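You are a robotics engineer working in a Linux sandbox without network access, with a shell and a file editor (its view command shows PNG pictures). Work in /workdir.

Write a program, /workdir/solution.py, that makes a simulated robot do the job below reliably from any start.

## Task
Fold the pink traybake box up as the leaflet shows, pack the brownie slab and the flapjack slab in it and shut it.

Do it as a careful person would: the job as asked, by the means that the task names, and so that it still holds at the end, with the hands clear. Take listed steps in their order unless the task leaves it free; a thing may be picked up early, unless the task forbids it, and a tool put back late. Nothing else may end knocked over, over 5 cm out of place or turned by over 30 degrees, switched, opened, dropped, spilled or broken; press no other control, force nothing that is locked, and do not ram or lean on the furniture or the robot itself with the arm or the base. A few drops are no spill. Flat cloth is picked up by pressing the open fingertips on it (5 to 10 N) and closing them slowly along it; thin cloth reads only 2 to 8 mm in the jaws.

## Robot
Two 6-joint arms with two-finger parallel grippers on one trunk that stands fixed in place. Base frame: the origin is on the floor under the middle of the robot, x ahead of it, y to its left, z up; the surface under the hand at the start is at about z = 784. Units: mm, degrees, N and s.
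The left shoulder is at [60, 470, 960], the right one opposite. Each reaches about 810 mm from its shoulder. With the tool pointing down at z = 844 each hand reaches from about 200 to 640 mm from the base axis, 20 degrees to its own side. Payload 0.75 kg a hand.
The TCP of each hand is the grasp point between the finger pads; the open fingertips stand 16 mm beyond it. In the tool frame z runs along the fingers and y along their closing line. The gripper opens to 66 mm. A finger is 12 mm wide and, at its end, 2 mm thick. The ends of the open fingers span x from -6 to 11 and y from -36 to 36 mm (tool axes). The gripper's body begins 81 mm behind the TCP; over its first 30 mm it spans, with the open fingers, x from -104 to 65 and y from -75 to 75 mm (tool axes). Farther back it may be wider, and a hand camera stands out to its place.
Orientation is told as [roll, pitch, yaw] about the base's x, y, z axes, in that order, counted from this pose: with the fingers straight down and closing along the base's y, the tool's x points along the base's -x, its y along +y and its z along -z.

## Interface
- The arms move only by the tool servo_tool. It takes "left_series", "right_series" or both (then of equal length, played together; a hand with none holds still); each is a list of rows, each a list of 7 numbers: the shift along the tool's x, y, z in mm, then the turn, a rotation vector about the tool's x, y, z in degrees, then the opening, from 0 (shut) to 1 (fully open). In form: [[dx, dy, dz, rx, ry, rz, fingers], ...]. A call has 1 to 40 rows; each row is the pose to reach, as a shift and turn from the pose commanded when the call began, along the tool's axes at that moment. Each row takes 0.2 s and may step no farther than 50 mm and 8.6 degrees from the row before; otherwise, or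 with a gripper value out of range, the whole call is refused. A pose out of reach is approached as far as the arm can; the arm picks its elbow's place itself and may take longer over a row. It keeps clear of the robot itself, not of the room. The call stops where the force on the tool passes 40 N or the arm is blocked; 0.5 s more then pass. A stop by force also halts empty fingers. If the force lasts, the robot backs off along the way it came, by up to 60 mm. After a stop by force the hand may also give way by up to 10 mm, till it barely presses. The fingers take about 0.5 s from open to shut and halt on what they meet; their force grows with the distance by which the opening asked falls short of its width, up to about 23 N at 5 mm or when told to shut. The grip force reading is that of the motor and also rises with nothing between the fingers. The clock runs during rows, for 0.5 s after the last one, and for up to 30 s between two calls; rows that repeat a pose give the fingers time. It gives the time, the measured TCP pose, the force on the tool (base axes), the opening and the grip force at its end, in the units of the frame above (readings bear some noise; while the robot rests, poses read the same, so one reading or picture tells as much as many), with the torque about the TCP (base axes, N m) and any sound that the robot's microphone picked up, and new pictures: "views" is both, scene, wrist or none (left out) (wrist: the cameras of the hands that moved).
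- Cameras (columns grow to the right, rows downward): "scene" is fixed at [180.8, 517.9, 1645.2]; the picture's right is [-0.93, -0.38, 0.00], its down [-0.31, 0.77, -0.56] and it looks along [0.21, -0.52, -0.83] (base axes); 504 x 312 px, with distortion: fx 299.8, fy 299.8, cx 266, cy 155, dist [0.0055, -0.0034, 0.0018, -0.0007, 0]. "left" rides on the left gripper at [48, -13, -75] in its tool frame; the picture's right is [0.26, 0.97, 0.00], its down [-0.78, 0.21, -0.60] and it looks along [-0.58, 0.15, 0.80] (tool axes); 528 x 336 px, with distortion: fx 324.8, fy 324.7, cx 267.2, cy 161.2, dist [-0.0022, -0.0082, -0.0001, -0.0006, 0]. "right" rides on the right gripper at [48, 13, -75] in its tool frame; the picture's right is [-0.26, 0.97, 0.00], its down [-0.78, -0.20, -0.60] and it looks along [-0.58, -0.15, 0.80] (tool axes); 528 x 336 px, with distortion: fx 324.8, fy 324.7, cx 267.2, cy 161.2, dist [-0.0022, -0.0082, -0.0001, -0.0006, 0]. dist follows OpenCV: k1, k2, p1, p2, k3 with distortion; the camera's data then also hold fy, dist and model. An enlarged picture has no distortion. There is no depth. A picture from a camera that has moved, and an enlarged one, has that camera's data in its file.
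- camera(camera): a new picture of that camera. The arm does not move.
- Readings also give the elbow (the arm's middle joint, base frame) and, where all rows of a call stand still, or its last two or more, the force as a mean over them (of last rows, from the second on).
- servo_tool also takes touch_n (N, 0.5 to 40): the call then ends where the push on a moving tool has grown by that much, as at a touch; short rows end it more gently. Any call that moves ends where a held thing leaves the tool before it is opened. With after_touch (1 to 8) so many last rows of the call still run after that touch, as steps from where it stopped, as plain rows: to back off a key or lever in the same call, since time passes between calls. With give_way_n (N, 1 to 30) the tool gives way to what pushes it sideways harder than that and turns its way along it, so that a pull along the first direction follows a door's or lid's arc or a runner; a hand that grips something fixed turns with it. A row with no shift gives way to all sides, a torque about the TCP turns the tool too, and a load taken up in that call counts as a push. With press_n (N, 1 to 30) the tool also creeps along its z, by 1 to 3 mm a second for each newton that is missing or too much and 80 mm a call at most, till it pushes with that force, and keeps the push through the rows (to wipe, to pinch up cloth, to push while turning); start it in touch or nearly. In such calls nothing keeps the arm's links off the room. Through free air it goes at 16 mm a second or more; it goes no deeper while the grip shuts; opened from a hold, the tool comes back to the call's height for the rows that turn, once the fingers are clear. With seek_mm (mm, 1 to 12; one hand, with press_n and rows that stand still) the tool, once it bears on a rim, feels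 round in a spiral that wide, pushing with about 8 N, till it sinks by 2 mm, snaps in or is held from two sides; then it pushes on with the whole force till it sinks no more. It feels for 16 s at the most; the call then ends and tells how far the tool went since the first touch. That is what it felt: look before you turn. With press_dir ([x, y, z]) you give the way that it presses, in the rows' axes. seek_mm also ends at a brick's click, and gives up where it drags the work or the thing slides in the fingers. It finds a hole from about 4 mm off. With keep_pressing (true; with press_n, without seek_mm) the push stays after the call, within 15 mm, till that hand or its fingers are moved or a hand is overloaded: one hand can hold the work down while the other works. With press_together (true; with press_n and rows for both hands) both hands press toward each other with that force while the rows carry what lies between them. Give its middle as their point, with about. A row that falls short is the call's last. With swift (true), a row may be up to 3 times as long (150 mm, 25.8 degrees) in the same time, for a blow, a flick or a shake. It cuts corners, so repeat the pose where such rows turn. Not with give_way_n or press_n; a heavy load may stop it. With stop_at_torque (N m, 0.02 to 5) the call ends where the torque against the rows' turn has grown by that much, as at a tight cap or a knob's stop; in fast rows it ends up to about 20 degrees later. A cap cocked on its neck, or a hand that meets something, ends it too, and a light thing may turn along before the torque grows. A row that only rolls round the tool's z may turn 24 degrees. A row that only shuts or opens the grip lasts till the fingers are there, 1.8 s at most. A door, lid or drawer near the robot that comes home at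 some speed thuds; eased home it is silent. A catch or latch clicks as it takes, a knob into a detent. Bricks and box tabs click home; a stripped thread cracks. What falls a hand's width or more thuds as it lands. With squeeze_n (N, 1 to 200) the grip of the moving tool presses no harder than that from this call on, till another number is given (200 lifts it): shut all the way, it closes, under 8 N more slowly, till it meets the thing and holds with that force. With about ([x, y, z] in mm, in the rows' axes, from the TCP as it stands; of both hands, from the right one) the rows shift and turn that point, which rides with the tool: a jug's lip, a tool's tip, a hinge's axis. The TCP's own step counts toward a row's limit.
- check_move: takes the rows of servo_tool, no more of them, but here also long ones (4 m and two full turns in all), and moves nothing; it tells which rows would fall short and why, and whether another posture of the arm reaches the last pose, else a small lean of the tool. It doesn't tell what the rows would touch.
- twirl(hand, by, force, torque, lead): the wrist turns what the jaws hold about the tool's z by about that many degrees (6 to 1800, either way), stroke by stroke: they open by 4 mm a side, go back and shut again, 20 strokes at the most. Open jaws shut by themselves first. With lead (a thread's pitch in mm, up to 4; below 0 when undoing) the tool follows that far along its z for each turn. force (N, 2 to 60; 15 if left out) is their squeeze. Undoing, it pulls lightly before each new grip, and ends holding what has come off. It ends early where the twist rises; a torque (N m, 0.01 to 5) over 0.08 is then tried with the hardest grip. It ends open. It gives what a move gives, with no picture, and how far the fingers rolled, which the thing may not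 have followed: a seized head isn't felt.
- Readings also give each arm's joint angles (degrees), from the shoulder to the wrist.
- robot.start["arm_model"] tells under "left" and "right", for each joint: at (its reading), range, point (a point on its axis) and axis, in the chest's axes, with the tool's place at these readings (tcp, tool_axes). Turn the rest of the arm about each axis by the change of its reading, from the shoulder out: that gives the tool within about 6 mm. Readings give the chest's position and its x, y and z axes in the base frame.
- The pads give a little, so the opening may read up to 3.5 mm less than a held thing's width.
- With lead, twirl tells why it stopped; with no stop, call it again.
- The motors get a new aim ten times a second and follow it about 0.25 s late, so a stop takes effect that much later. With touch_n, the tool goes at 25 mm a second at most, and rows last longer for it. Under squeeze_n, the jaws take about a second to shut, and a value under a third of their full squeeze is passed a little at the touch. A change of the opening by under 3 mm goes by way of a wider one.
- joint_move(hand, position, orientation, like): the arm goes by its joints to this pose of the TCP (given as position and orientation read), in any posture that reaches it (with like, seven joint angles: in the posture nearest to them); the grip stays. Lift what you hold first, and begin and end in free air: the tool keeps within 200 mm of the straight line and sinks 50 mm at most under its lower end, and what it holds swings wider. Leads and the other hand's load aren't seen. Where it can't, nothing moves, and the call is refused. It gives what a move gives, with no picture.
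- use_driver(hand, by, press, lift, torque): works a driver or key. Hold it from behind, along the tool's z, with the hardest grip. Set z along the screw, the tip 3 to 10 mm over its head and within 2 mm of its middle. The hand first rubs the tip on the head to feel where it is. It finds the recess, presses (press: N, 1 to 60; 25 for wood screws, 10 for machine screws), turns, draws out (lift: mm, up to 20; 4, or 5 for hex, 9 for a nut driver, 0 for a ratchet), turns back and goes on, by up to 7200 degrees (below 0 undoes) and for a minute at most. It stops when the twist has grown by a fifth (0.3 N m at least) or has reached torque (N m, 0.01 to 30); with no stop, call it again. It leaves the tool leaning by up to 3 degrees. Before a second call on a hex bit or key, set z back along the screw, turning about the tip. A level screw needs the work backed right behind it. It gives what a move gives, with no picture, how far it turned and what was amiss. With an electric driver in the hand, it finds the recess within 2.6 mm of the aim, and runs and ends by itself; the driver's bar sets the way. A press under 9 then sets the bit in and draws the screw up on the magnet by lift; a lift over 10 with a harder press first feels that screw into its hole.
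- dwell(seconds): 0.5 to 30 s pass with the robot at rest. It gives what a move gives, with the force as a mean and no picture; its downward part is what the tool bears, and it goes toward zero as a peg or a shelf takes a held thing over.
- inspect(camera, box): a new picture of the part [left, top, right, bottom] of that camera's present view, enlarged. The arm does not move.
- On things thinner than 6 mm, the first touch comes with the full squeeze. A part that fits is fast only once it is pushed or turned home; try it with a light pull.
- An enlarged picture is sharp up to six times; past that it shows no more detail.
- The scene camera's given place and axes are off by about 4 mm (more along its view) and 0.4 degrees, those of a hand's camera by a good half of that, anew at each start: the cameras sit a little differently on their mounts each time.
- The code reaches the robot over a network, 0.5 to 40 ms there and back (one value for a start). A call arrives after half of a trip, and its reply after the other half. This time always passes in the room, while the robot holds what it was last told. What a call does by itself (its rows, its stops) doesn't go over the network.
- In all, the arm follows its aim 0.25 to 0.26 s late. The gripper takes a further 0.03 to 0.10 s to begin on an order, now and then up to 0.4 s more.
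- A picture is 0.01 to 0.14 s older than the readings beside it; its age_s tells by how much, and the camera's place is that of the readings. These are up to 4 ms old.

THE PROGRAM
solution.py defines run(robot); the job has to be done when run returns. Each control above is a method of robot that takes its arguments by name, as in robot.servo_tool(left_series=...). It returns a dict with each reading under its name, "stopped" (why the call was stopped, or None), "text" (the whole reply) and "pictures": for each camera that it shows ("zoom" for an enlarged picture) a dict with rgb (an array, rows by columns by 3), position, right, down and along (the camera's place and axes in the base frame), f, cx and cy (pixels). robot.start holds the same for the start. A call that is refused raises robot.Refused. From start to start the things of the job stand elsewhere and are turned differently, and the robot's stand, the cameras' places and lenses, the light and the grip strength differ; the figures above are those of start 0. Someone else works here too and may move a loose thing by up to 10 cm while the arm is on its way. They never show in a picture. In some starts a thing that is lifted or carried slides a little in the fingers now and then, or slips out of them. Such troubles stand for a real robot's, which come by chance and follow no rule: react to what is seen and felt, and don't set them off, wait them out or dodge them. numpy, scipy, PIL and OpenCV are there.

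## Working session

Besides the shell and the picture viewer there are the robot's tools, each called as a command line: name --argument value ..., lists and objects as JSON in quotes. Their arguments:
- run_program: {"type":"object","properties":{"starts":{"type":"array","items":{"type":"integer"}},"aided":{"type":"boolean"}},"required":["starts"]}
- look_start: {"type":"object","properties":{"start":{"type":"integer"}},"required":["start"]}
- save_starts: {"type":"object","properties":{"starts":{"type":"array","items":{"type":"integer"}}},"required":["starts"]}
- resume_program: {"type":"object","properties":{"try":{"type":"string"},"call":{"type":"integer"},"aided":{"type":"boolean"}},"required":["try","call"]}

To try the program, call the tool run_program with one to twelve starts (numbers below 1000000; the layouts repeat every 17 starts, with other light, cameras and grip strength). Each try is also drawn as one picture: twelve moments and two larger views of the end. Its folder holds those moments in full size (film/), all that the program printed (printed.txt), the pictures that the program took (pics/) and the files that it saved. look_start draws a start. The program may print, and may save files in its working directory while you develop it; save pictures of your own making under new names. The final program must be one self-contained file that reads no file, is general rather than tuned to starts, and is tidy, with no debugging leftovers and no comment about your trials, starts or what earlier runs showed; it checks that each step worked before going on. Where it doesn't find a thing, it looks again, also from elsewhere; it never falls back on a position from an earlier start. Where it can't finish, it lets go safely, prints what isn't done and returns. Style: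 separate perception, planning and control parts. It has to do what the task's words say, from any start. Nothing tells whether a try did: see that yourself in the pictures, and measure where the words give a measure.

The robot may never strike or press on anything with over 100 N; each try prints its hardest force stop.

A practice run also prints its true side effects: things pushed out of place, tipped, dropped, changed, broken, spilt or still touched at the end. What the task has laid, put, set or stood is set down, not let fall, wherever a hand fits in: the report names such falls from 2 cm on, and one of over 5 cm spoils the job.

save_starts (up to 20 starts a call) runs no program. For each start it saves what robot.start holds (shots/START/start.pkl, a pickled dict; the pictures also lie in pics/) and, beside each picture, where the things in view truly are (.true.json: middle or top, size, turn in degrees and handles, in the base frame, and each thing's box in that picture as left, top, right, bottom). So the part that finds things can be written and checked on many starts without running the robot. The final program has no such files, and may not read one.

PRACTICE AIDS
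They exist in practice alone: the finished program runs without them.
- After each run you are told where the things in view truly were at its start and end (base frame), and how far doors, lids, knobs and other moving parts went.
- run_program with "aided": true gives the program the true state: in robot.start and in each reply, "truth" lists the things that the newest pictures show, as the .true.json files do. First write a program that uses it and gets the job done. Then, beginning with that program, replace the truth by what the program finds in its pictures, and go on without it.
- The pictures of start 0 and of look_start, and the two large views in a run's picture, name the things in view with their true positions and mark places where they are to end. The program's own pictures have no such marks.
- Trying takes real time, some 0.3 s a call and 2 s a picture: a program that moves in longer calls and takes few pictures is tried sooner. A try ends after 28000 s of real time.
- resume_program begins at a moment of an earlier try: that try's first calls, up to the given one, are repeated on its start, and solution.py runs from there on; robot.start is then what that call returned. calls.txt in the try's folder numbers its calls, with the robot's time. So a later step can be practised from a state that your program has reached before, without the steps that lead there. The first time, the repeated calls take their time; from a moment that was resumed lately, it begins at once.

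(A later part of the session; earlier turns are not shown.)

run_program --starts '[0,7,3,13,1,5,12,9,16,11]' --aided true

```text
start 0: the program ran to its end; ended at 1212 s after 615 calls; force stops 0; side effects: none; picture: runs/080_start0/film.png
truly, at the start (base frame, mm): pink traybake box middle [486.0, 55.0, 785.0], turned 19.0 degrees; brownie slab middle [382.0, -228.0, 793.0], turned 172.0 degrees; pink traybake box inside top [486.0, 57.0, 787.0], turned 19.0 degrees; flapjack slab middle [531.0, -239.0, 793.0], turned -131.0 degrees; pink traybake box left front ear middle [416.0, -79.0, 785.0], turned to -0.0 degrees (shut 90.0, open 0.0); pink traybake box inner wall middle [543.0, -107.0, 785.0], turned to -0.0 degrees (shut 90.0, open 0.0); pink traybake box wall top middle [532.0, -76.0, 785.0], turned to -0.0 degrees (shut 90.0, open 0.0); pink traybake box front wall middle [522.0, -45.0, 785.0], turned to -0.0 degrees (shut 90.0, open 0.0); pink traybake box left side middle [381.0, 18.0, 785.0], turned to -0.0 degrees (shut 90.0, open 0.0); pink traybake box left back ear middle [348.0, 115.0, 785.0], turned to 0.0 degrees (shut 90.0, open 0.0); pink traybake box left lid wing middle [323.0, 221.0, 785.0], turned to 0.0 degrees (shut 90.0, open 0.0); pink traybake box back wall middle [451.0, 155.0, 785.0], turned to -0.0 degrees (shut 90.0, open 0.0); pink traybake box lid middle [418.0, 251.0, 785.0], turned to 0.0 degrees (shut 90.0, open 0.0); pink traybake box right front ear middle [625.0, -5.0, 785.0], turned to -0.0 degrees (shut 90.0, open 0.0); pink traybake box lid flap middle [386.0, 341.0, 785.0], turned to 0.0 degrees (shut 90.0, open 0.0); pink traybake box right side middle [591.0, 92.0, 785.0], turned to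 -0.0 degrees (shut 90.0, open 0.0)
truly, at the end (base frame, mm): pink traybake box middle [411.0, -54.0, 785.0], turned 1.0 degrees; bundled apron middle [468.0, 702.0, 844.0], turned -82.0 degrees; pink traybake box wall top middle [412.0, -127.0, 844.0], turned to 91.2 degrees (shut 90.0, open 0.0); bundled apron middle [470.0, 715.0, 806.0], turned -90.0 degrees; pink traybake box front wall middle [412.0, -131.0, 815.0], turned to 89.5 degrees (shut 90.0, open 0.0); pink traybake box inner wall middle [412.0, -123.0, 815.0], turned to 88.1 degrees (shut 90.0, open 0.0); pink traybake box lid flap middle [412.0, -119.0, 815.0], turned to 86.0 degrees (shut 90.0, open 0.0); pink traybake box lid middle [411.0, -47.0, 842.0], turned to 93.8 degrees (shut 90.0, open 0.0); pink traybake box left side middle [330.0, -55.0, 815.0], turned to 89.6 degrees (shut 90.0, open 0.0); pink traybake box left lid wing middle [336.0, -50.0, 819.0], turned to 94.1 degrees (shut 90.0, open 0.0)
truly, parts that move: pink traybake box left front ear turns from 90 (shut) to 0 (open) degrees: -0 at the start, -27.9 to 142.5 on the way, 89.6 at the end; pink traybake box inner wall turns from 90 (shut) to 0 (open) degrees: -0 at the start, -0 to 107.1 on the way, 88.1 at the end; pink traybake box wall top turns from 90 (shut) to 0 (open) degrees: -0 at the start, -0 to 96.5 on the way, 91.2 at the end; pink traybake box front wall turns from 90 (shut) to 0 (open) degrees: -0 at the start, -0.7 to 90.4 on the way, 89.5 at the end; pink traybake box left side turns from 90 (shut) to 0 (open) degrees: -0 at the start, -0 to 146.5 on the way, 89.6 at the end; pink traybake box left back ear turns from 90 (shut) to 0 (open) degrees: 0 at the start, -27.9 to 147.3 on the way, 89.5 at the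 end; pink traybake box left lid wing turns from 90 (shut) to 0 (open) degrees: 0 at the start, 0 to 158.7 on the way, 94.1 at the end; pink traybake box back wall turns from 90 (shut) to 0 (open) degrees: -0 at the start, -0.5 to 90.4 on the way, 88 at the end

start 7: the program ran to its end; ended at 1164 s after 586 calls; force stops 0; side effects: none; picture: runs/080_start7/film.png
truly, at the start (base frame, mm): pink traybake box middle [369.0, 90.0, 785.0], turned -27.0 degrees; brownie slab middle [280.0, -239.0, 793.0], turned -98.0 degrees; pink traybake box inside top [369.0, 91.0, 787.0], turned -27.0 degrees; flapjack slab middle [533.0, -222.0, 793.0], turned -16.0 degrees; pink traybake box front wall middle [321.0, -5.0, 785.0], turned to -0.0 degrees (shut 90.0, open 0.0); pink traybake box left side middle [269.0, 140.0, 785.0], turned to -0.0 degrees (shut 90.0, open 0.0); pink traybake box wall top middle [306.0, -34.0, 785.0], turned to -0.0 degrees (shut 90.0, open 0.0); pink traybake box left front ear middle [223.0, 48.0, 785.0], turned to -0.0 degrees (shut 90.0, open 0.0); pink traybake box right side middle [468.0, 40.0, 785.0], turned to -0.0 degrees (shut 90.0, open 0.0); pink traybake box back wall middle [417.0, 185.0, 785.0], turned to -0.0 degrees (shut 90.0, open 0.0); pink traybake box inner wall middle [291.0, -63.0, 785.0], turned to -0.0 degrees (shut 90.0, open 0.0); pink traybake box right front ear middle [421.0, -52.0, 785.0], turned to -0.0 degrees (shut 90.0, open 0.0); pink traybake box left back ear middle [316.0, 231.0, 785.0], turned to 0.0 degrees (shut 90.0, open 0.0); pink traybake box right back ear middle [514.0, 131.0, 785.0], turned to 0.0 degrees (shut 90.0, open 0.0); pink traybake box lid middle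 [462.0, 275.0, 785.0], turned to 0.0 degrees (shut 90.0, open 0.0); pink traybake box left lid wing middle [375.0, 323.0, 785.0], turned to 0.0 degrees (shut 90.0, open 0.0)
truly, at the end (base frame, mm): pink traybake box middle [399.0, -57.0, 785.0], turned -2.0 degrees; bundled apron middle [368.0, 702.0, 844.0], turned -82.0 degrees; bundled apron middle [370.0, 715.0, 806.0], turned -90.0 degrees; pink traybake box wall top middle [396.0, -130.0, 844.0], turned to 89.3 degrees (shut 90.0, open 0.0); pink traybake box front wall middle [396.0, -133.0, 815.0], turned to 89.5 degrees (shut 90.0, open 0.0); pink traybake box inner wall middle [396.0, -126.0, 815.0], turned to 90.0 degrees (shut 90.0, open 0.0); pink traybake box lid flap middle [396.0, -122.0, 813.0], turned to 85.5 degrees (shut 90.0, open 0.0); pink traybake box lid middle [399.0, -50.0, 841.0], turned to 94.3 degrees (shut 90.0, open 0.0); pink traybake box left side middle [317.0, -53.0, 815.0], turned to 89.7 degrees (shut 90.0, open 0.0); pink traybake box left lid wing middle [324.0, -49.0, 819.0], turned to 94.4 degrees (shut 90.0, open 0.0)
truly, parts that move: pink traybake box front wall turns from 90 (shut) to 0 (open) degrees: -0 at the start, -0.2 to 90.4 on the way, 89.5 at the end; pink traybake box left side turns from 90 (shut) to 0 (open) degrees: -0 at the start, -0 to 147 on the way, 89.7 at the end; pink traybake box wall top turns from 90 (shut) to 0 (open) degrees: -0 at the start, -0 to 96.9 on the way, 89.3 at the end; pink traybake box left front ear turns from 90 (shut) to 0 (open) degrees: -0 at the start, -27.9 to 144.3 on the way, 89.6 at the end; pink traybake box right side turns from 90 (shut) to 0 (open) degrees: -0 at the start, -0 to 147.8 on the way, 89.7 at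 the end; pink traybake box back wall turns from 90 (shut) to 0 (open) degrees: -0 at the start, -0.3 to 90.4 on the way, 88 at the end; pink traybake box inner wall turns from 90 (shut) to 0 (open) degrees: -0 at the start, -0 to 103 on the way, 90 at the end; pink traybake box right front ear turns from 90 (shut) to 0 (open) degrees: -0 at the start, -31.2 to 150 on the way, 89.6 at the end

start 3: the program ran to its end; ended at 1282 s after 669 calls; force stops 0; side effects: none; picture: runs/080_start3/film.png
truly, at the start (base frame, mm): pink traybake box middle [488.0, 165.0, 785.0], turned 7.0 degrees; brownie slab middle [420.0, -198.0, 793.0], turned -69.0 degrees; pink traybake box inside top [488.0, 167.0, 787.0], turned 7.0 degrees; flapjack slab middle [669.0, -210.0, 793.0], turned -129.0 degrees; pink traybake box left side middle [378.0, 151.0, 785.0], turned to -0.0 degrees (shut 90.0, open 0.0); pink traybake box left front ear middle [391.0, 50.0, 785.0], turned to -0.0 degrees (shut 90.0, open 0.0); pink traybake box left back ear middle [365.0, 253.0, 785.0], turned to 0.0 degrees (shut 90.0, open 0.0); pink traybake box front wall middle [502.0, 60.0, 785.0], turned to -0.0 degrees (shut 90.0, open 0.0); pink traybake box back wall middle [475.0, 271.0, 785.0], turned to -0.0 degrees (shut 90.0, open 0.0); pink traybake box wall top middle [506.0, 27.0, 785.0], turned to -0.0 degrees (shut 90.0, open 0.0); pink traybake box inner wall middle [510.0, -5.0, 785.0], turned to 0.0 degrees (shut 90.0, open 0.0); pink traybake box left lid wing middle [364.0, 362.0, 785.0], turned to 0.0 degrees (shut 90.0, open 0.0); pink traybake box lid middle [463.0, 371.0, 785.0], turned to 0.0 degrees (shut 90.0, open 0.0); pink traybake box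 right side middle [599.0, 179.0, 785.0], turned to -0.0 degrees (shut 90.0, open 0.0); pink traybake box right front ear middle [611.0, 77.0, 785.0], turned to -0.0 degrees (shut 90.0, open 0.0); pink traybake box right back ear middle [586.0, 281.0, 785.0], turned to 0.0 degrees (shut 90.0, open 0.0)
truly, at the end (base frame, mm): pink traybake box middle [409.0, -53.0, 785.0], turned -2.0 degrees; bundled apron middle [468.0, 702.0, 844.0], turned -82.0 degrees; pink traybake box wall top middle [406.0, -127.0, 844.0], turned to 88.1 degrees (shut 90.0, open 0.0); pink traybake box front wall middle [406.0, -130.0, 815.0], turned to 89.5 degrees (shut 90.0, open 0.0); bundled apron middle [470.0, 715.0, 806.0], turned -90.0 degrees; pink traybake box inner wall middle [406.0, -123.0, 815.0], turned to 91.2 degrees (shut 90.0, open 0.0); pink traybake box lid flap middle [406.0, -118.0, 815.0], turned to 86.0 degrees (shut 90.0, open 0.0); pink traybake box lid middle [409.0, -46.0, 842.0], turned to 93.8 degrees (shut 90.0, open 0.0); pink traybake box left side middle [327.0, -50.0, 815.0], turned to 89.6 degrees (shut 90.0, open 0.0); pink traybake box left lid wing middle [333.0, -46.0, 819.0], turned to 93.1 degrees (shut 90.0, open 0.0)
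truly, parts that move: pink traybake box left side turns from 90 (shut) to 0 (open) degrees: -0 at the start, -0 to 146.9 on the way, 89.6 at the end; pink traybake box left front ear turns from 90 (shut) to 0 (open) degrees: -0 at the start, -27.9 to 147.9 on the way, 89.6 at the end; pink traybake box left back ear turns from 90 (shut) to 0 (open) degrees: 0 at the start, -27.9 to 147.2 on the way, 89.5 at the end; pink traybake box front wall turns from 90 (shut) to 0 (open) degrees: -0 at the start, -0.2 to 90.4 on the way, 89.5 at the end; pink traybake box back wall turns from 90 (shut) to 0 (open) degrees: -0 at the start, -0.6 to 90.4 on the way, 88 at the end; pink traybake box wall top turns from 90 (shut) to 0 (open) degrees: -0 at the start, -0 to 96.4 on the way, 88.1 at the end; pink traybake box inner wall turns from 90 (shut) to 0 (open) degrees: 0 at the start, 0 to 108.9 on the way, 91.2 at the end; pink traybake box left lid wing turns from 90 (shut) to 0 (open) degrees: 0 at the start, 0 to 156.9 on the way, 93.1 at the end

start 13: the program ran to its end; ended at 1253 s after 624 calls; force stops 0; side effects: none; picture: runs/080_start13/film.png
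truly, at the start (base frame, mm): pink traybake box middle [423.0, 193.0, 785.0], turned -2.0 degrees; brownie slab middle [308.0, -47.0, 793.0], turned 98.0 degrees; pink traybake box inside top [423.0, 195.0, 787.0], turned -2.0 degrees; flapjack slab middle [595.0, -38.0, 793.0], turned -132.0 degrees; pink traybake box left back ear middle [315.0, 299.0, 785.0], turned to 0.0 degrees (shut 90.0, open 0.0); pink traybake box left side middle [312.0, 196.0, 785.0], turned to -0.0 degrees (shut 90.0, open 0.0); pink traybake box back wall middle [426.0, 299.0, 785.0], turned to -0.0 degrees (shut 90.0, open 0.0); pink traybake box left lid wing middle [330.0, 407.0, 785.0], turned to 0.0 degrees (shut 90.0, open 0.0); pink traybake box lid middle [429.0, 400.0, 785.0], turned to 0.0 degrees (shut 90.0, open 0.0); pink traybake box left front ear middle [309.0, 94.0, 785.0], turned to -0.0 degrees (shut 90.0, open 0.0); pink traybake box front wall middle [420.0, 87.0, 785.0], turned to -0.0 degrees (shut 90.0, open 0.0); pink traybake box right back ear middle [537.0, 292.0, 785.0], turned to 0.0 degrees (shut 90.0, open 0.0); pink traybake box right side middle [534.0, 190.0, 785.0], turned to -0.0 degrees (shut 90.0, open 0.0); pink traybake box wall top middle [419.0, 54.0, 785.0], turned to -0.0 degrees (shut 90.0, open 0.0); pink traybake box right lid wing middle [529.0, 401.0, 785.0], turned to 0.0 degrees (shut 90.0, open 0.0); pink traybake box lid flap middle [432.0, 496.0, 785.0], turned to 0.0 degrees (shut 90.0, open 0.0)
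truly, at the end (base frame, mm): pink traybake box middle [421.0, -76.0, 785.0], turned -7.0 degrees; brownie slab middle [384.0, -84.0, 796.0], turned 83.0 degrees; pink traybake box inside top [421.0, -74.0, 787.0], turned -7.0 degrees; flapjack slab middle [450.0, -92.0, 796.0], turned -98.0 degrees; pink traybake box lid flap middle [432.0, 10.0, 955.0], turned to 63.8 degrees (shut 90.0, open 0.0); pink traybake box left lid wing middle [359.0, 31.0, 877.0], turned to 95.9 degrees (shut 90.0, open 0.0); pink traybake box lid middle [436.0, 44.0, 877.0], turned to 77.8 degrees (shut 90.0, open 0.0); pink traybake box left side middle [340.0, -66.0, 815.0], turned to 89.7 degrees (shut 90.0, open 0.0); pink traybake box left back ear middle [378.0, 5.0, 815.0], turned to 86.3 degrees (shut 90.0, open 0.0); pink traybake box right lid wing middle [507.0, 12.0, 877.0], turned to 96.0 degrees (shut 90.0, open 0.0); pink traybake box wall top middle [412.0, -149.0, 844.0], turned to 89.0 degrees (shut 90.0, open 0.0); pink traybake box back wall middle [434.0, 28.0, 796.0], turned to 20.8 degrees (shut 90.0, open 0.0); pink traybake box inner wall middle [412.0, -145.0, 815.0], turned to 90.3 degrees (shut 90.0, open 0.0); pink traybake box right back ear middle [482.0, -8.0, 815.0], turned to 86.5 degrees (shut 90.0, open 0.0); pink traybake box front wall middle [411.0, -152.0, 815.0], turned to 89.5 degrees (shut 90.0, open 0.0); pink traybake box right side middle [502.0, -86.0, 815.0], turned to 89.6 degrees (shut 90.0, open 0.0)
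truly, parts that move: pink traybake box left back ear turns from 90 (shut) to 0 (open) degrees: 0 at the start, -29.2 to 145.5 on the way, 86.3 at the end; pink traybake box left side turns from 90 (shut) to 0 (open) degrees: -0 at the start, -0 to 147.3 on the way, 89.7 at the end; pink traybake box back wall turns from 90 (shut) to 0 (open) degrees: -0 at the start, -0.5 to 90.4 on the way, 20.8 at the end; pink traybake box left lid wing turns from 90 (shut) to 0 (open) degrees: 0 at the start, 0 to 160.5 on the way, 95.9 at the end; pink traybake box lid turns from 90 (shut) to 0 (open) degrees: 0 at the start, -0.1 to 132.9 on the way, 77.8 at the end; pink traybake box left front ear turns from 90 (shut) to 0 (open) degrees: -0 at the start, -29.2 to 146.5 on the way, 89.6 at the end; pink traybake box front wall turns from 90 (shut) to 0 (open) degrees: -0 at the start, -0.2 to 90.4 on the way, 89.5 at the end; pink traybake box right back ear turns from 90 (shut) to 0 (open) degrees: 0 at the start, -27.9 to 145.8 on the way, 86.5 at the end

start 1: the program ran to its end; ended at 1221 s after 623 calls; force stops 0; side effects: none; picture: runs/080_start1/film.png
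truly, at the start (base frame, mm): pink traybake box middle [423.0, 185.0, 785.0], turned -28.0 degrees; brownie slab middle [377.0, -137.0, 793.0], turned -18.0 degrees; pink traybake box inside top [424.0, 186.0, 787.0], turned -28.0 degrees; flapjack slab middle [548.0, -92.0, 793.0], turned 26.0 degrees; pink traybake box left side middle [325.0, 237.0, 785.0], turned to -0.0 degrees (shut 90.0, open 0.0); pink traybake box left back ear middle [373.0, 327.0, 785.0], turned to 0.0 degrees (shut 90.0, open 0.0); pink traybake box left front ear middle [277.0, 146.0, 785.0], turned to -0.0 degrees (shut 90.0, open 0.0); pink traybake box back wall middle [473.0, 279.0, 785.0], turned to -0.0 degrees (shut 90.0, open 0.0); pink traybake box front wall middle [374.0, 91.0, 785.0], turned to -0.0 degrees (shut 90.0, open 0.0); pink traybake box wall top middle [358.0, 62.0, 785.0], turned to -0.0 degrees (shut 90.0, open 0.0); pink traybake box inner wall middle [343.0, 33.0, 785.0], turned to -0.0 degrees (shut 90.0, open 0.0); pink traybake box right side middle [522.0, 133.0, 785.0], turned to -0.0 degrees (shut 90.0, open 0.0); pink traybake box left lid wing middle [433.0, 418.0, 785.0], turned to 0.0 degrees (shut 90.0, open 0.0); pink traybake box right back ear middle [569.0, 224.0, 785.0], turned to 0.0 degrees (shut 90.0, open 0.0); pink traybake box right front ear middle [474.0, 43.0, 785.0], turned to -0.0 degrees (shut 90.0, open 0.0); pink traybake box lid middle [520.0, 368.0, 785.0], turned to 0.0 degrees (shut 90.0, open 0.0)
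truly, at the end (base frame, mm): pink traybake box middle [406.0, -54.0, 785.0], turned -1.0 degrees; pink traybake box wall top middle [405.0, -127.0, 844.0], turned to 91.3 degrees (shut 90.0, open 0.0); pink traybake box front wall middle [405.0, -130.0, 815.0], turned to 89.5 degrees (shut 90.0, open 0.0); pink traybake box inner wall middle [405.0, -123.0, 815.0], turned to 88.0 degrees (shut 90.0, open 0.0); pink traybake box lid flap middle [405.0, -119.0, 813.0], turned to 85.2 degrees (shut 90.0, open 0.0); bundled apron middle [418.0, 802.0, 844.0], turned -82.0 degrees; pink traybake box lid middle [406.0, -47.0, 841.0], turned to 94.6 degrees (shut 90.0, open 0.0); pink traybake box left side middle [324.0, -52.0, 815.0], turned to 89.7 degrees (shut 90.0, open 0.0); pink traybake box left lid wing middle [331.0, -48.0, 818.0], turned to 95.8 degrees (shut 90.0, open 0.0); bundled apron middle [420.0, 815.0, 806.0], turned -90.0 degrees
truly, parts that move: pink traybake box left side turns from 90 (shut) to 0 (open) degrees: -0 at the start, -0 to 148.3 on the way, 89.7 at the end; pink traybake box left back ear turns from 90 (shut) to 0 (open) degrees: 0 at the start, -33.9 to 146.9 on the way, 89.5 at the end; pink traybake box left front ear turns from 90 (shut) to 0 (open) degrees: -0 at the start, -33.9 to 143.6 on the way, 89.6 at the end; pink traybake box back wall turns from 90 (shut) to 0 (open) degrees: -0 at the start, -0.4 to 90.4 on the way, 88 at the end; pink traybake box front wall turns from 90 (shut) to 0 (open) degrees: -0 at the start, -0.2 to 90.5 on the way, 89.5 at the end; pink traybake box wall top turns from 90 (shut) to 0 (open) degrees: -0 at the start, -0 to 96.4 on the way, 91.3 at the end; pink traybake box inner wall turns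 from 90 (shut) to 0 (open) degrees: -0 at the start, -0 to 108.7 on the way, 88 at the end; pink traybake box right side turns from 90 (shut) to 0 (open) degrees: -0 at the start, -0 to 146.8 on the way, 89.7 at the end

start 5: the program ran to its end; ended at 1323 s after 678 calls; force stops 0; side effects: none; picture: runs/080_start5/film.png
truly, at the start (base frame, mm): pink traybake box middle [383.0, 44.0, 785.0], turned -20.0 degrees; brownie slab middle [400.0, -236.0, 793.0], turned 171.0 degrees; pink traybake box inside top [384.0, 45.0, 787.0], turned -20.0 degrees; flapjack slab middle [558.0, -186.0, 793.0], turned -142.0 degrees; pink traybake box left side middle [279.0, 82.0, 785.0], turned to -0.0 degrees (shut 90.0, open 0.0); pink traybake box back wall middle [420.0, 144.0, 785.0], turned to -0.0 degrees (shut 90.0, open 0.0); pink traybake box front wall middle [347.0, -56.0, 785.0], turned to -0.0 degrees (shut 90.0, open 0.0); pink traybake box left back ear middle [314.0, 178.0, 785.0], turned to 0.0 degrees (shut 90.0, open 0.0); pink traybake box left front ear middle [244.0, -15.0, 785.0], turned to -0.0 degrees (shut 90.0, open 0.0); pink traybake box wall top middle [336.0, -87.0, 785.0], turned to -0.0 degrees (shut 90.0, open 0.0); pink traybake box right side middle [488.0, 6.0, 785.0], turned to -0.0 degrees (shut 90.0, open 0.0); pink traybake box inner wall middle [325.0, -118.0, 785.0], turned to 0.0 degrees (shut 90.0, open 0.0); pink traybake box right back ear middle [523.0, 102.0, 785.0], turned to 0.0 degrees (shut 90.0, open 0.0); pink traybake box right front ear middle [453.0, -91.0, 785.0], turned to -0.0 degrees (shut 90.0, open 0.0); pink traybake box lid middle [454.0, 239.0, 785.0], turned to 0.0 degrees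 (shut 90.0, open 0.0); pink traybake box left lid wing middle [362.0, 276.0, 785.0], turned to 0.0 degrees (shut 90.0, open 0.0)
truly, at the end (base frame, mm): pink traybake box middle [410.0, -61.0, 785.0], turned -1.0 degrees; pink traybake box wall top middle [408.0, -135.0, 844.0], turned to 90.2 degrees (shut 90.0, open 0.0); pink traybake box left front ear middle [356.0, -134.0, 815.0], turned to 89.6 degrees (shut 90.0, open 0.0); pink traybake box front wall middle [408.0, -138.0, 815.0], turned to 89.5 degrees (shut 90.0, open 0.0); pink traybake box inner wall middle [408.0, -131.0, 815.0], turned to 89.1 degrees (shut 90.0, open 0.0); pink traybake box lid flap middle [408.0, -127.0, 813.0], turned to 85.2 degrees (shut 90.0, open 0.0); pink traybake box right front ear middle [460.0, -136.0, 815.0], turned to 89.6 degrees (shut 90.0, open 0.0); pink traybake box lid middle [410.0, -54.0, 841.0], turned to 94.6 degrees (shut 90.0, open 0.0); pink traybake box left side middle [328.0, -59.0, 815.0], turned to 89.7 degrees (shut 90.0, open 0.0); pink traybake box left lid wing middle [335.0, -55.0, 818.0], turned to 95.4 degrees (shut 90.0, open 0.0); pink traybake box right side middle [491.0, -63.0, 815.0], turned to 89.7 degrees (shut 90.0, open 0.0); pink traybake box right lid wing middle [484.0, -59.0, 818.0], turned to 95.8 degrees (shut 90.0, open 0.0)
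truly, parts that move: pink traybake box left side turns from 90 (shut) to 0 (open) degrees: -0 at the start, -0 to 149.8 on the way, 89.7 at the end; pink traybake box back wall turns from 90 (shut) to 0 (open) degrees: -0 at the start, -0.4 to 90.4 on the way, 88 at the end; pink traybake box front wall turns from 90 (shut) to 0 (open) degrees: -0 at the start, -0.2 to 90.4 on the way, 89.5 at the end; pink traybake box left back ear turns from 90 (shut) to 0 (open) degrees: 0 at the start, -40.2 to 146.1 on the way, 89.5 at the end; pink traybake box left front ear turns from 90 (shut) to 0 (open) degrees: -0 at the start, -40.3 to 143.4 on the way, 89.6 at the end; pink traybake box wall top turns from 90 (shut) to 0 (open) degrees: -0 at the start, -0 to 97.4 on the way, 90.2 at the end; pink traybake box right side turns from 90 (shut) to 0 (open) degrees: -0 at the start, -0 to 147.3 on the way, 89.7 at the end; pink traybake box inner wall turns from 90 (shut) to 0 (open) degrees: 0 at the start, 0 to 110 on the way, 89.1 at the end

start 12: the program ran to its end; ended at 1237 s after 628 calls; force stops 0; side effects: none; picture: runs/080_start12/film.png
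truly, at the start (base frame, mm): pink traybake box middle [472.0, 204.0, 785.0], turned 31.0 degrees; brownie slab middle [359.0, -60.0, 793.0], turned 11.0 degrees; pink traybake box inside top [471.0, 206.0, 787.0], turned 31.0 degrees; flapjack slab middle [492.0, -80.0, 793.0], turned 17.0 degrees; pink traybake box left front ear middle [431.0, 59.0, 785.0], turned to -0.0 degrees (shut 90.0, open 0.0); pink traybake box left side middle [377.0, 147.0, 785.0], turned to -0.0 degrees (shut 90.0, open 0.0); pink traybake box back wall middle [417.0, 295.0, 785.0], turned to -0.0 degrees (shut 90.0, open 0.0); pink traybake box lid middle [365.0, 381.0, 785.0], turned to 0.0 degrees (shut 90.0, open 0.0); pink traybake box wall top middle [545.0, 86.0, 785.0], turned to -0.0 degrees (shut 90.0, open 0.0); pink traybake box left back ear middle [324.0, 234.0, 785.0], turned to 0.0 degrees (shut 90.0, open 0.0); pink traybake box inner wall middle [562.0, 58.0, 785.0], turned to -0.0 degrees (shut 90.0, open 0.0); pink traybake box front wall middle [528.0, 114.0, 785.0], turned to -0.0 degrees (shut 90.0, open 0.0); pink traybake box left lid wing middle [278.0, 333.0, 785.0], turned to 0.0 degrees (shut 90.0, open 0.0); pink traybake box right back ear middle [514.0, 350.0, 785.0], turned to 0.0 degrees (shut 90.0, open 0.0); pink traybake box right lid wing middle [448.0, 436.0, 785.0], turned to 0.0 degrees (shut 90.0, open 0.0); pink traybake box lid flap middle [315.0, 464.0, 785.0], turned to 0.0 degrees (shut 90.0, open 0.0)
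truly, at the end (base frame, mm): pink traybake box wall top middle [407.0, -129.0, 844.0], turned to 89.1 degrees (shut 90.0, open 0.0); pink traybake box front wall middle [407.0, -132.0, 815.0], turned to 89.5 degrees (shut 90.0, open 0.0); pink traybake box inner wall middle [407.0, -125.0, 815.0], turned to 90.2 degrees (shut 90.0, open 0.0); pink traybake box lid flap middle [408.0, -121.0, 813.0], turned to 85.2 degrees (shut 90.0, open 0.0); pink traybake box lid middle [411.0, -48.0, 841.0], turned to 94.6 degrees (shut 90.0, open 0.0); pink traybake box left side middle [329.0, -52.0, 815.0], turned to 89.7 degrees (shut 90.0, open 0.0); pink traybake box left lid wing middle [335.0, -48.0, 818.0], turned to 93.4 degrees (shut 90.0, open 0.0); pink traybake box right side middle [492.0, -59.0, 815.0], turned to 89.9 degrees (shut 90.0, open 0.0); pink traybake box right lid wing middle [486.0, -54.0, 818.0], turned to 93.0 degrees (shut 90.0, open 0.0)
truly, parts that move: pink traybake box left front ear turns from 90 (shut) to 0 (open) degrees: -0 at the start, -28.9 to 145.6 on the way, 89.6 at the end; pink traybake box left side turns from 90 (shut) to 0 (open) degrees: -0 at the start, -0 to 147.2 on the way, 89.7 at the end; pink traybake box back wall turns from 90 (shut) to 0 (open) degrees: -0 at the start, -0.6 to 90.4 on the way, 88 at the end; pink traybake box lid turns from 90 (shut) to 0 (open) degrees: 0 at the start, -0.1 to 94.6 on the way, 94.6 at the end; pink traybake box wall top turns from 90 (shut) to 0 (open) degrees: -0 at the start, -0 to 96.4 on the way, 89.1 at the end; pink traybake box left back ear turns from 90 (shut) to 0 (open) degrees: 0 at the start, -28.9 to 145.9 on the way, 89.5 at the end; pink traybake box inner wall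 turns from 90 (shut) to 0 (open) degrees: -0 at the start, -0 to 107.7 on the way, 90.2 at the end; pink traybake box front wall turns from 90 (shut) to 0 (open) degrees: -0 at the start, -0.5 to 90.4 on the way, 89.5 at the end

start 9: the program ran to its end; ended at 1245 s after 632 calls; force stops 0; side effects: none; picture: runs/080_start9/film.png
truly, at the start (base frame, mm): pink traybake box middle [421.0, 159.0, 785.0], turned -17.0 degrees; pink traybake box inside top [421.0, 161.0, 787.0], turned -17.0 degrees; flapjack slab middle [616.0, -102.0, 793.0], turned -138.0 degrees; pink traybake box back wall middle [452.0, 261.0, 785.0], turned to -0.0 degrees (shut 90.0, open 0.0); pink traybake box left back ear middle [345.0, 290.0, 785.0], turned to 0.0 degrees (shut 90.0, open 0.0); pink traybake box lid middle [481.0, 358.0, 785.0], turned to 0.0 degrees (shut 90.0, open 0.0); pink traybake box left lid wing middle [387.0, 390.0, 785.0], turned to 0.0 degrees (shut 90.0, open 0.0); pink traybake box left side middle [315.0, 192.0, 785.0], turned to -0.0 degrees (shut 90.0, open 0.0); pink traybake box right back ear middle [557.0, 225.0, 785.0], turned to 0.0 degrees (shut 90.0, open 0.0); pink traybake box right lid wing middle [577.0, 332.0, 785.0], turned to 0.0 degrees (shut 90.0, open 0.0); pink traybake box lid flap middle [509.0, 450.0, 785.0], turned to 0.0 degrees (shut 90.0, open 0.0); pink traybake box right side middle [527.0, 127.0, 785.0], turned to -0.0 degrees (shut 90.0, open 0.0); pink traybake box front wall middle [390.0, 58.0, 785.0], turned to -0.0 degrees (shut 90.0, open 0.0); pink traybake box left front ear middle [285.0, 93.0, 785.0], turned to -0.0 degrees (shut 90.0, open 0.0); pink traybake box wall top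 middle [380.0, 26.0, 785.0], turned to -0.0 degrees (shut 90.0, open 0.0); pink traybake box right front ear middle [497.0, 29.0, 785.0], turned to -0.0 degrees (shut 90.0, open 0.0)
truly, at the end (base frame, mm): pink traybake box wall top middle [405.0, -122.0, 844.0], turned to 90.4 degrees (shut 90.0, open 0.0); pink traybake box front wall middle [405.0, -126.0, 815.0], turned to 89.5 degrees (shut 90.0, open 0.0); pink traybake box inner wall middle [405.0, -118.0, 815.0], turned to 88.9 degrees (shut 90.0, open 0.0); pink traybake box lid flap middle [405.0, -114.0, 814.0], turned to 85.6 degrees (shut 90.0, open 0.0); bundled apron middle [418.0, 802.0, 844.0], turned -82.0 degrees; pink traybake box lid middle [403.0, -42.0, 841.0], turned to 94.2 degrees (shut 90.0, open 0.0); pink traybake box left side middle [322.0, -50.0, 815.0], turned to 89.6 degrees (shut 90.0, open 0.0); pink traybake box left lid wing middle [328.0, -46.0, 819.0], turned to 94.9 degrees (shut 90.0, open 0.0); bundled apron middle [420.0, 815.0, 806.0], turned -90.0 degrees
truly, parts that move: pink traybake box back wall turns from 90 (shut) to 0 (open) degrees: -0 at the start, -0.2 to 90.4 on the way, 88 at the end; pink traybake box left back ear turns from 90 (shut) to 0 (open) degrees: 0 at the start, -31.4 to 146.1 on the way, 89.5 at the end; pink traybake box lid turns from 90 (shut) to 0 (open) degrees: 0 at the start, -0.1 to 94.2 on the way, 94.2 at the end; pink traybake box left lid wing turns from 90 (shut) to 0 (open) degrees: 0 at the start, 0 to 159.7 on the way, 94.9 at the end; pink traybake box left side turns from 90 (shut) to 0 (open) degrees: -0 at the start, -0 to 147.8 on the way, 89.6 at the end; pink traybake box right back ear turns from 90 (shut) to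 0 (open) degrees: 0 at the start, -28.6 to 145.1 on the way, 89.5 at the end; pink traybake box right lid wing turns from 90 (shut) to 0 (open) degrees: 0 at the start, 0 to 159.1 on the way, 94.1 at the end; pink traybake box lid flap turns from 90 (shut) to 0 (open) degrees: 0 at the start, 0 to 113.8 on the way, 85.6 at the end

start 16: the program ran to its end; ended at 1248 s after 644 calls; force stops 0; side effects: none; picture: runs/080_start16/film.png
truly, at the start (base frame, mm): pink traybake box middle [464.0, 130.0, 785.0], turned 36.0 degrees; brownie slab middle [349.0, -106.0, 793.0], turned -64.0 degrees; pink traybake box inside top [463.0, 131.0, 787.0], turned 36.0 degrees; flapjack slab middle [648.0, -100.0, 793.0], turned 64.0 degrees; pink traybake box left back ear middle [314.0, 148.0, 785.0], turned to 0.0 degrees (shut 90.0, open 0.0); pink traybake box left front ear middle [435.0, -18.0, 785.0], turned to -0.0 degrees (shut 90.0, open 0.0); pink traybake box left lid wing middle [259.0, 242.0, 785.0], turned to 0.0 degrees (shut 90.0, open 0.0); pink traybake box back wall middle [401.0, 216.0, 785.0], turned to -0.0 degrees (shut 90.0, open 0.0); pink traybake box left side middle [374.0, 64.0, 785.0], turned to -0.0 degrees (shut 90.0, open 0.0); pink traybake box lid middle [342.0, 297.0, 785.0], turned to -0.0 degrees (shut 90.0, open 0.0); pink traybake box lid flap middle [285.0, 375.0, 785.0], turned to 0.0 degrees (shut 90.0, open 0.0); pink traybake box right back ear middle [493.0, 278.0, 785.0], turned to 0.0 degrees (shut 90.0, open 0.0); pink traybake box right lid wing middle [420.0, 359.0, 785.0], turned to 0.0 degrees (shut 90.0, open 0.0); pink traybake box wall top middle [546.0, 17.0, 785.0], turned to -0.0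 degrees (shut 90.0, open 0.0); pink traybake box inner wall middle [565.0, -9.0, 785.0], turned to -0.0 degrees (shut 90.0, open 0.0); pink traybake box front wall middle [526.0, 44.0, 785.0], turned to -0.0 degrees (shut 90.0, open 0.0)
truly, at the end (base frame, mm): pink traybake box middle [406.0, -48.0, 785.0], turned 0.0 degrees; pink traybake box wall top middle [406.0, -122.0, 844.0], turned to 90.8 degrees (shut 90.0, open 0.0); pink traybake box left front ear middle [354.0, -122.0, 815.0], turned to 89.6 degrees (shut 90.0, open 0.0); pink traybake box front wall middle [406.0, -125.0, 815.0], turned to 89.5 degrees (shut 90.0, open 0.0); pink traybake box inner wall middle [406.0, -118.0, 815.0], turned to 88.5 degrees (shut 90.0, open 0.0); pink traybake box lid flap middle [406.0, -113.0, 813.0], turned to 85.4 degrees (shut 90.0, open 0.0); pink traybake box right front ear middle [458.0, -121.0, 815.0], turned to 89.6 degrees (shut 90.0, open 0.0); pink traybake box lid middle [406.0, -41.0, 841.0], turned to 94.5 degrees (shut 90.0, open 0.0); pink traybake box left side middle [324.0, -49.0, 815.0], turned to 89.7 degrees (shut 90.0, open 0.0); pink traybake box left lid wing middle [330.0, -44.0, 818.0], turned to 94.5 degrees (shut 90.0, open 0.0)
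truly, parts that move: pink traybake box left back ear turns from 90 (shut) to 0 (open) degrees: 0 at the start, -29.6 to 146.9 on the way, 89.5 at the end; pink traybake box left front ear turns from 90 (shut) to 0 (open) degrees: -0 at the start, -29.6 to 143.5 on the way, 89.6 at the end; pink traybake box left lid wing turns from 90 (shut) to 0 (open) degrees: 0 at the start, 0 to 159.3 on the way, 94.5 at the end; pink traybake box back wall turns from 90 (shut) to 0 (open) degrees: -0 at the start, -0.2 to 90.4 on the way, 88 at the end; pink traybake box left side turns from 90 (shut) to 0 (open) degrees: -0 at the start, -0 to 147.4 on the way, 89.7 at the end; pink traybake box lid turns from 90 (shut) to 0 (open) degrees: -0 at the start, -0.1 to 94.5 on the way, 94.5 at the end; pink traybake box lid flap turns from 90 (shut) to 0 (open) degrees: 0 at the start, 0 to 111 on the way, 85.4 at the end; pink traybake box right back ear turns from 90 (shut) to 0 (open) degrees: 0 at the start, -27.9 to 146.6 on the way, 89.5 at the end

start 11: the program ran to its end; ended at 1235 s after 632 calls; force stops 0; side effects: none; picture: runs/080_start11/film.png
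truly, at the start (base frame, mm): pink traybake box middle [455.0, 19.0, 785.0], turned -4.0 degrees; brownie slab middle [311.0, -239.0, 793.0], turned 87.0 degrees; pink traybake box inside top [455.0, 21.0, 787.0], turned -4.0 degrees; flapjack slab middle [487.0, -266.0, 793.0], turned -16.0 degrees; pink traybake box left side middle [344.0, 28.0, 785.0], turned to -0.0 degrees (shut 90.0, open 0.0); pink traybake box left back ear middle [352.0, 130.0, 785.0], turned to 0.0 degrees (shut 90.0, open 0.0); pink traybake box inner wall middle [442.0, -152.0, 785.0], turned to 0.0 degrees (shut 90.0, open 0.0); pink traybake box wall top middle [444.0, -120.0, 785.0], turned to -0.0 degrees (shut 90.0, open 0.0); pink traybake box left front ear middle [336.0, -75.0, 785.0], turned to -0.0 degrees (shut 90.0, open 0.0); pink traybake box left lid wing middle [372.0, 237.0, 785.0], turned to 0.0 degrees (shut 90.0, open 0.0); pink traybake box back wall middle [463.0, 125.0, 785.0], turned to -0.0 degrees (shut 90.0, open 0.0); pink traybake box front wall middle [447.0, -87.0, 785.0], turned to -0.0 degrees (shut 90.0, open 0.0); pink traybake box lid middle [471.0, 226.0, 785.0], turned to 0.0 degrees (shut 90.0, open 0.0); pink traybake box right front ear middle [558.0, -92.0, 785.0], turned to -0.0 degrees (shut 90.0, open 0.0); pink traybake box right side middle [566.0, 10.0, 785.0], turned to -0.0 degrees (shut 90.0, open 0.0); pink traybake box right back ear middle [574.0, 113.0, 785.0], turned to 0.0 degrees (shut 90.0, open 0.0)
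truly, at the end (base frame, mm): pink traybake box middle [399.0, -59.0, 785.0], turned 1.0 degrees; bundled apron middle [368.0, 652.0, 844.0], turned -82.0 degrees; bundled apron middle [370.0, 665.0, 806.0], turned -90.0 degrees; pink traybake box wall top middle [400.0, -132.0, 844.0], turned to 91.0 degrees (shut 90.0, open 0.0); pink traybake box left front ear middle [348.0, -133.0, 815.0], turned to 89.6 degrees (shut 90.0, open 0.0); pink traybake box front wall middle [400.0, -136.0, 815.0], turned to 89.5 degrees (shut 90.0, open 0.0); pink traybake box inner wall middle [400.0, -128.0, 815.0], turned to 88.3 degrees (shut 90.0, open 0.0); pink traybake box lid flap middle [400.0, -124.0, 813.0], turned to 85.4 degrees (shut 90.0, open 0.0); pink traybake box lid middle [399.0, -52.0, 841.0], turned to 94.5 degrees (shut 90.0, open 0.0); pink traybake box left side middle [318.0, -60.0, 815.0], turned to 89.7 degrees (shut 90.0, open 0.0); pink traybake box left lid wing middle [325.0, -55.0, 819.0], turned to 96.1 degrees (shut 90.0, open 0.0)
truly, parts that move: pink traybake box left side turns from 90 (shut) to 0 (open) degrees: -0 at the start, -0 to 147.9 on the way, 89.7 at the end; pink traybake box left back ear turns from 90 (shut) to 0 (open) degrees: 0 at the start, -32 to 145.1 on the way, 89.5 at the end; pink traybake box inner wall turns from 90 (shut) to 0 (open) degrees: 0 at the start, 0 to 105 on the way, 88.3 at the end; pink traybake box wall top turns from 90 (shut) to 0 (open) degrees: -0 at the start, -0 to 96.5 on the way, 91 at the end; pink traybake box left front ear turns from 90 (shut) to 0 (open) degrees: -0 at the start, -32 to 145.9 on the way, 89.6 at the end; pink traybake box left lid wing turns from 90 (shut) to 0 (open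) degrees: 0 at the start, 0 to 161.9 on the way, 96.1 at the end; pink traybake box back wall turns from 90 (shut) to 0 (open) degrees: -0 at the start, -0.3 to 90.4 on the way, 88 at the end; pink traybake box front wall turns from 90 (shut) to 0 (open) degrees: -0 at the start, -0.2 to 90.4 on the way, 89.5 at the end
```

```bash
cd /workdir; cat keep/r78/*.py > solution.py; for n in 0 7 3 13 1 5 12; do echo "#### $n $(grep FAULT runs/080_start$n/out.txt)"; sed -n '/== raise_lid/,$p' runs/080_start$n/out.txt | grep -v '^== \(spoil\|back_off\|end\)' | cut -c1-130; done
```

```text
#### 0   FAULT a
== raise_lid 552 t1071
  563 square_b FBE=86
  571 lift_lid BW=7? L=6 FL=54
  578 peek (399 -52 1.9) BW=90 L=22
  584 raise_ba BW=43 L=8?
== shut 584 t1141
  598 lower_li (401 -55 -0.1) BW=90 L=58 FBE=90(-5~1)
  605 peek (402 -58 0.4) BW=88 L=94 FL=86
  613 peek (402 -58 0.3) 
  614 press_li FL=86(-20~10)
#### 7   FAULT a
== raise_lid 523 t1022
  528 grip_wal L=3
  534 square_b FBE=86
  542 lift_lid BW=7? L=6 FL=55
  549 peek (400 -51 0.4) BW=90 L=23
  555 raise_ba BW=42 L=8?
== shut 555 t1092
  569 lower_li BW=90 L=61 FL=62(-63~0) NBE=90(-4~0) FBE=90(-3~4)
  576 peek (405 -55 -2.1) BW=88 L=94 FL=86
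  584 peek (405 -55 -2.1) 
  585 press_li (405 -54 -2.2) FL=86(-26~1)
#### 3   FAULT ad
== raise_lid 606 t1140
  617 square_b FBE=86
  625 lift_lid BW=7? L=6 FL=53
  632 peek (399 -53 0.4) BW=90 L=21
  638 raise_ba BW=42 L=8?
== shut 638 t1210
  652 lower_li (405 -51 -2.3) BW=90 L=60 FBE=90(-3~1)
  659 peek (405 -54 -2.4) BW=88 L=94 FL=86
  667 peek (405 -54 -2.4) 
  668 press_li FL=86(-20~10)
#### 13   FAULT a
== raise_lid 518 t1025
  523 grip_wal L=3
  529 square_b FBE=86
  537 lift_lid BW=7? L=6 FL=55
  544 peek (400 -57 1.3) BW=90 L=22
  550 raise_ba BW=42 L=8? FBE=87(-11~2)
== shut 550 t1096
  560 lower_li l [ 11 130 116] err [ 10 -15  46] w66
  564 LOST
Trouble while trying to shut the lid: the box doesn't look as it should
  577 shut (402 -56 -1.0) L=78 NW=96 NBE=86(-83~0) FW=96 FBE=87
  588 LOST
Trouble while trying to shut the lid: the box doesn't look as it should
  601 shut (408 -64 -4.0) BW=21 L=78 NW=96 NBE=86(-75~1) FW=96 FBE=87(-86~10)
  610 LOST
Trouble while trying to shut the lid: the box doesn't look as it should
  623 shut (416 -73 -7.2) BW=21 L=78 NW=96 NBE=86(-41~1) FW=96 FBE=86
EXC Failure("couldn't shut the lid") [('shut', 2041), ('ensure', 1476)]
  624 peek (416 -73 -6.8) 
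#### 1   FAULT b
== raise_lid 538 t1030
  549 square_b FBE=87
  557 lift_lid BW=7? L=6 FL=55
  564 peek (401 -51 0.5) BW=90 L=22
  570 raise_ba BW=42 L=7?
== shut 570 t1100
  583 lower_li BW=90 L=61 FBE=90(-3~4)
  587 peek (402 -52 0.4) L=86 FL=34
  595 peek (402 -52 0.6) BW=51 L=52 FL=51 NBE=87 FBE=87
  596 press_li ERR[ 0.9  3.  -0.1] FL=51
  606 lower_li BW=88 L=66
  613 peek (407 -53 -0.9) L=95 FL=85
  621 peek (407 -53 -0.9) 
  622 press_li FL=85(+5~10)
#### 5   FAULT bd
== raise_lid 594 t1136
  599 grip_wal L=3
  605 square_b FBE=87
  613 lift_lid (397 -60 2.2) BW=7?(+4~1) L=6(-5~2) FL=54
  620 peek (398 -60 2.2) BW=90 L=23
  626 raise_ba BW=42 L=7?
== shut 626 t1205
  639 lower_li BW=90 L=59 NBE=90 FBE=90
  643 peek (398 -60 2.2) L=86 FL=37
  651 peek (399 -61 2.2) BW=51 L=52 FL=50 NBE=87 FBE=87
  652 press_li ERR[-0.2  3.1 -0.1] FL=50
  658 lower_li l [29 69 87] err [28 16 15] w66
  658 lower_li r [ 12 -97  49] err [ 12 -17  -1] w0
  661 lower_li (407 -63 -1.7) BW=88 L=58
  668 peek (410 -67 -1.8) L=95 FL=85
  676 peek (410 -67 -1.8) 
  677 press_li FL=85(-23~10)
#### 12   FAULT b
== raise_lid 544 t1046
  549 grip_wal L=3
  555 square_b FBE=86
  563 lift_lid BW=7? L=6 FL=53
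  570 peek (399 -55 1.0) BW=90 L=22 NBE=90
  576 raise_ba (399 -54 0.8) BW=42 L=8(+3~1) NBE=86
== shut 576 t1117
  589 lower_li BW=90 L=59 NBE=90(-4~0) FBE=90(-4~4)
  593 peek (400 -57 0.9) L=86 FL=38
  601 peek (400 -57 0.9) BW=51 L=52 FL=49 NBE=87 FBE=87
  602 press_li ERR[-0.2  5.3  0. ] FL=49
  611 lower_li (405 -56 -1.7) BW=87 L=63
  618 peek (408 -60 -2.8) BW=88 L=95 FL=85
  626 peek (408 -60 -2.8) 
  627 press_li FL=85(+5~10)
```

```bash
cd /workdir; for n in 3 5 11 9 16; do echo "#### $n"; grep -A7 SHOVED runs/080_start$n/out.txt | cut -c1-130; done; grep -c . runs/080*/out.txt >/dev/null; grep -n 'Trouble\|LOST\|EXC\|STOP\|poor' runs/080*/out.txt | cut -c6-150
```

```text
#### 3
  SHOVED
== start_creases 180 t279
Trouble while trying to lift the near side off the table: the box has been moved
  192 start_cr NS=0
  204 drag (399 177 1.4)
  219 pinch NS=12
  231 pinch FS=12
  245 pinch IW=8
#### 5
  SHOVED
== start_creases 181 t289
Trouble while trying to lift the near side off the table: the box has been moved
  196 start_cr NS=0
  207 drag (400 177 0.7)
  223 pinch NS=12
  226 pinch NS=12(+10~1)
  235 pinch FS=12
#### 11
  SHOVED
== start_creases 175 t275
Trouble while trying to lift the near side off the table: the box has been moved
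  189 start_cr NS=0
  201 drag (401 179 1.2)
  216 pinch NS=12
  228 pinch FS=12
  242 pinch IW=9
#### 9
  SHOVED
== pack 426 t857
  427 pack_sla b none
  428 pack_sla b none
  436 sight_sl b (63 -223 65.7) ERR[0.8 2.7 0.  0.3] tilt 0
  438 sight_sl b (63 -223 65.7) ERR[0.8 2.7 0.  0.3] tilt 0
  443 set_down L=11
  452 sight_sl b (-26 0 0.0)
#### 16
  SHOVED
== pack 436 t877
  437 pack_sla b none
  438 pack_sla b none
  442 pack_sla b (-53 -176 24.3) ERR[1.3 2.7 0.  0. ] tilt 0
  460 sight_sl b (-26 1 -1.3)
  475 drag (397 69 -0.3)
  476 pack_sla f (245 -170 -26.0) ERR[-3.   4.7  0.   0.1] tilt 0
080_start0/out.txt:32:  STOP 340 lock_front/lock_tabs/roll_front ['stopped in row 29 (right hand): the held thing left the tool; the commanded po
080_start0/out.txt:59:  497 LOST
080_start0/out.txt:60:Trouble while trying to bring the box within reach: the box doesn't look as it should
080_start1/out.txt:29:  STOP 342 lock_front/lock_tabs/roll_front ['stopped in row 28 (right hand): the held thing left the tool; the commanded po
080_start11/out.txt:12:Trouble while trying to lift the near side off the table: the box has been moved
080_start11/out.txt:32:  STOP 374 lock_front/lock_tabs/roll_front ['stopped in row 28 (right hand): the held thing left the tool; the commanded p
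080_start11/out.txt:33:  STOP 375 lock_front/lock_tabs/roll_front ['stopped in row 1 (right hand): the held thing left the tool; the commanded po
080_start12/out.txt:29:  STOP 331 lock_front/lock_tabs/roll_front ['stopped in row 28 (right hand): the held thing left the tool; the commanded p
080_start12/out.txt:30:  STOP 332 lock_front/lock_tabs/roll_front ['stopped in row 1 (right hand): the held thing left the tool; the commanded po
080_start13/out.txt:66:  564 LOST
080_start13/out.txt:67:Trouble while trying to shut the lid: the box doesn't look as it should
080_start13/out.txt:69:  588 LOST
080_start13/out.txt:70:Trouble while trying to shut the lid: the box doesn't look as it should
080_start13/out.txt:72:  610 LOST
080_start13/out.txt:73:Trouble while trying to shut the lid: the box doesn't look as it should
080_start13/out.txt:75:EXC Failure("couldn't shut the lid") [('shut', 2041), ('ensure', 1476)]
080_start16/out.txt:31:  STOP 331 lock_front/lock_tabs/roll_front ['stopped in row 28 (right hand): the held thing left the tool; the commanded p
080_start3/out.txt:14:Trouble while trying to lift the near side off the table: the box has been moved
080_start3/out.txt:34:  STOP 377 lock_front/lock_tabs/roll_front ['stopped in row 28 (right hand): the held thing left the tool; the commanded po
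080_start3/out.txt:35:  STOP 378 lock_front/lock_tabs/roll_front ['stopped in row 1 (right hand): the held thing left the tool; the commanded pos
080_start3/out.txt:55:  STOP 501 pack_slab/set_down/carry ['stopped in row 7 (right hand): the held thing left the tool; the commanded pose is no
080_start3/out.txt:56:Trouble while carrying the flapjack: stopped in row 7 (right hand): the held thing left the tool; the commanded pose is now
080_start3/out.txt:57:Trouble while trying to pack the flapjack: the flapjack isn't in the jaws
080_start5/out.txt:12:  STOP 178 back_off ["right hand out of reach, approached as far as the arm can: row 1 (row 1: the arm can't take that pose
080_start5/out.txt:13:Trouble while taking the right hand away: a pose was out of reach
080_start5/out.txt:17:Trouble while trying to lift the near side off the table: the box has been moved
080_start5/out.txt:39:  STOP 381 lock_front/lock_tabs/roll_front ['stopped in row 29 (right hand): the held thing left the tool; the commanded po
080_start5/out.txt:40:  STOP 382 lock_front/lock_tabs/roll_front ['stopped in row 1 (right hand): the held thing left the tool; the commanded pos
080_start7/out.txt:28:  STOP 322 lock_front/lock_tabs/roll_front ['stopped in row 28 (right hand): the held thing left the tool; the commanded po
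080_start7/out.txt:29:  STOP 323 lock_front/lock_tabs/roll_front ['stopped in row 1 (right hand): the held thing left the tool; the commanded pos
080_start9/out.txt:29:  STOP 336 lock_front/lock_tabs/roll_front ['stopped in row 28 (right hand): the held thing left the tool; the commanded po
080_start9/out.txt:52:  465 LOST
080_start9/out.txt:53:Trouble while trying to bring the box within reach: the box doesn't look as it should
```

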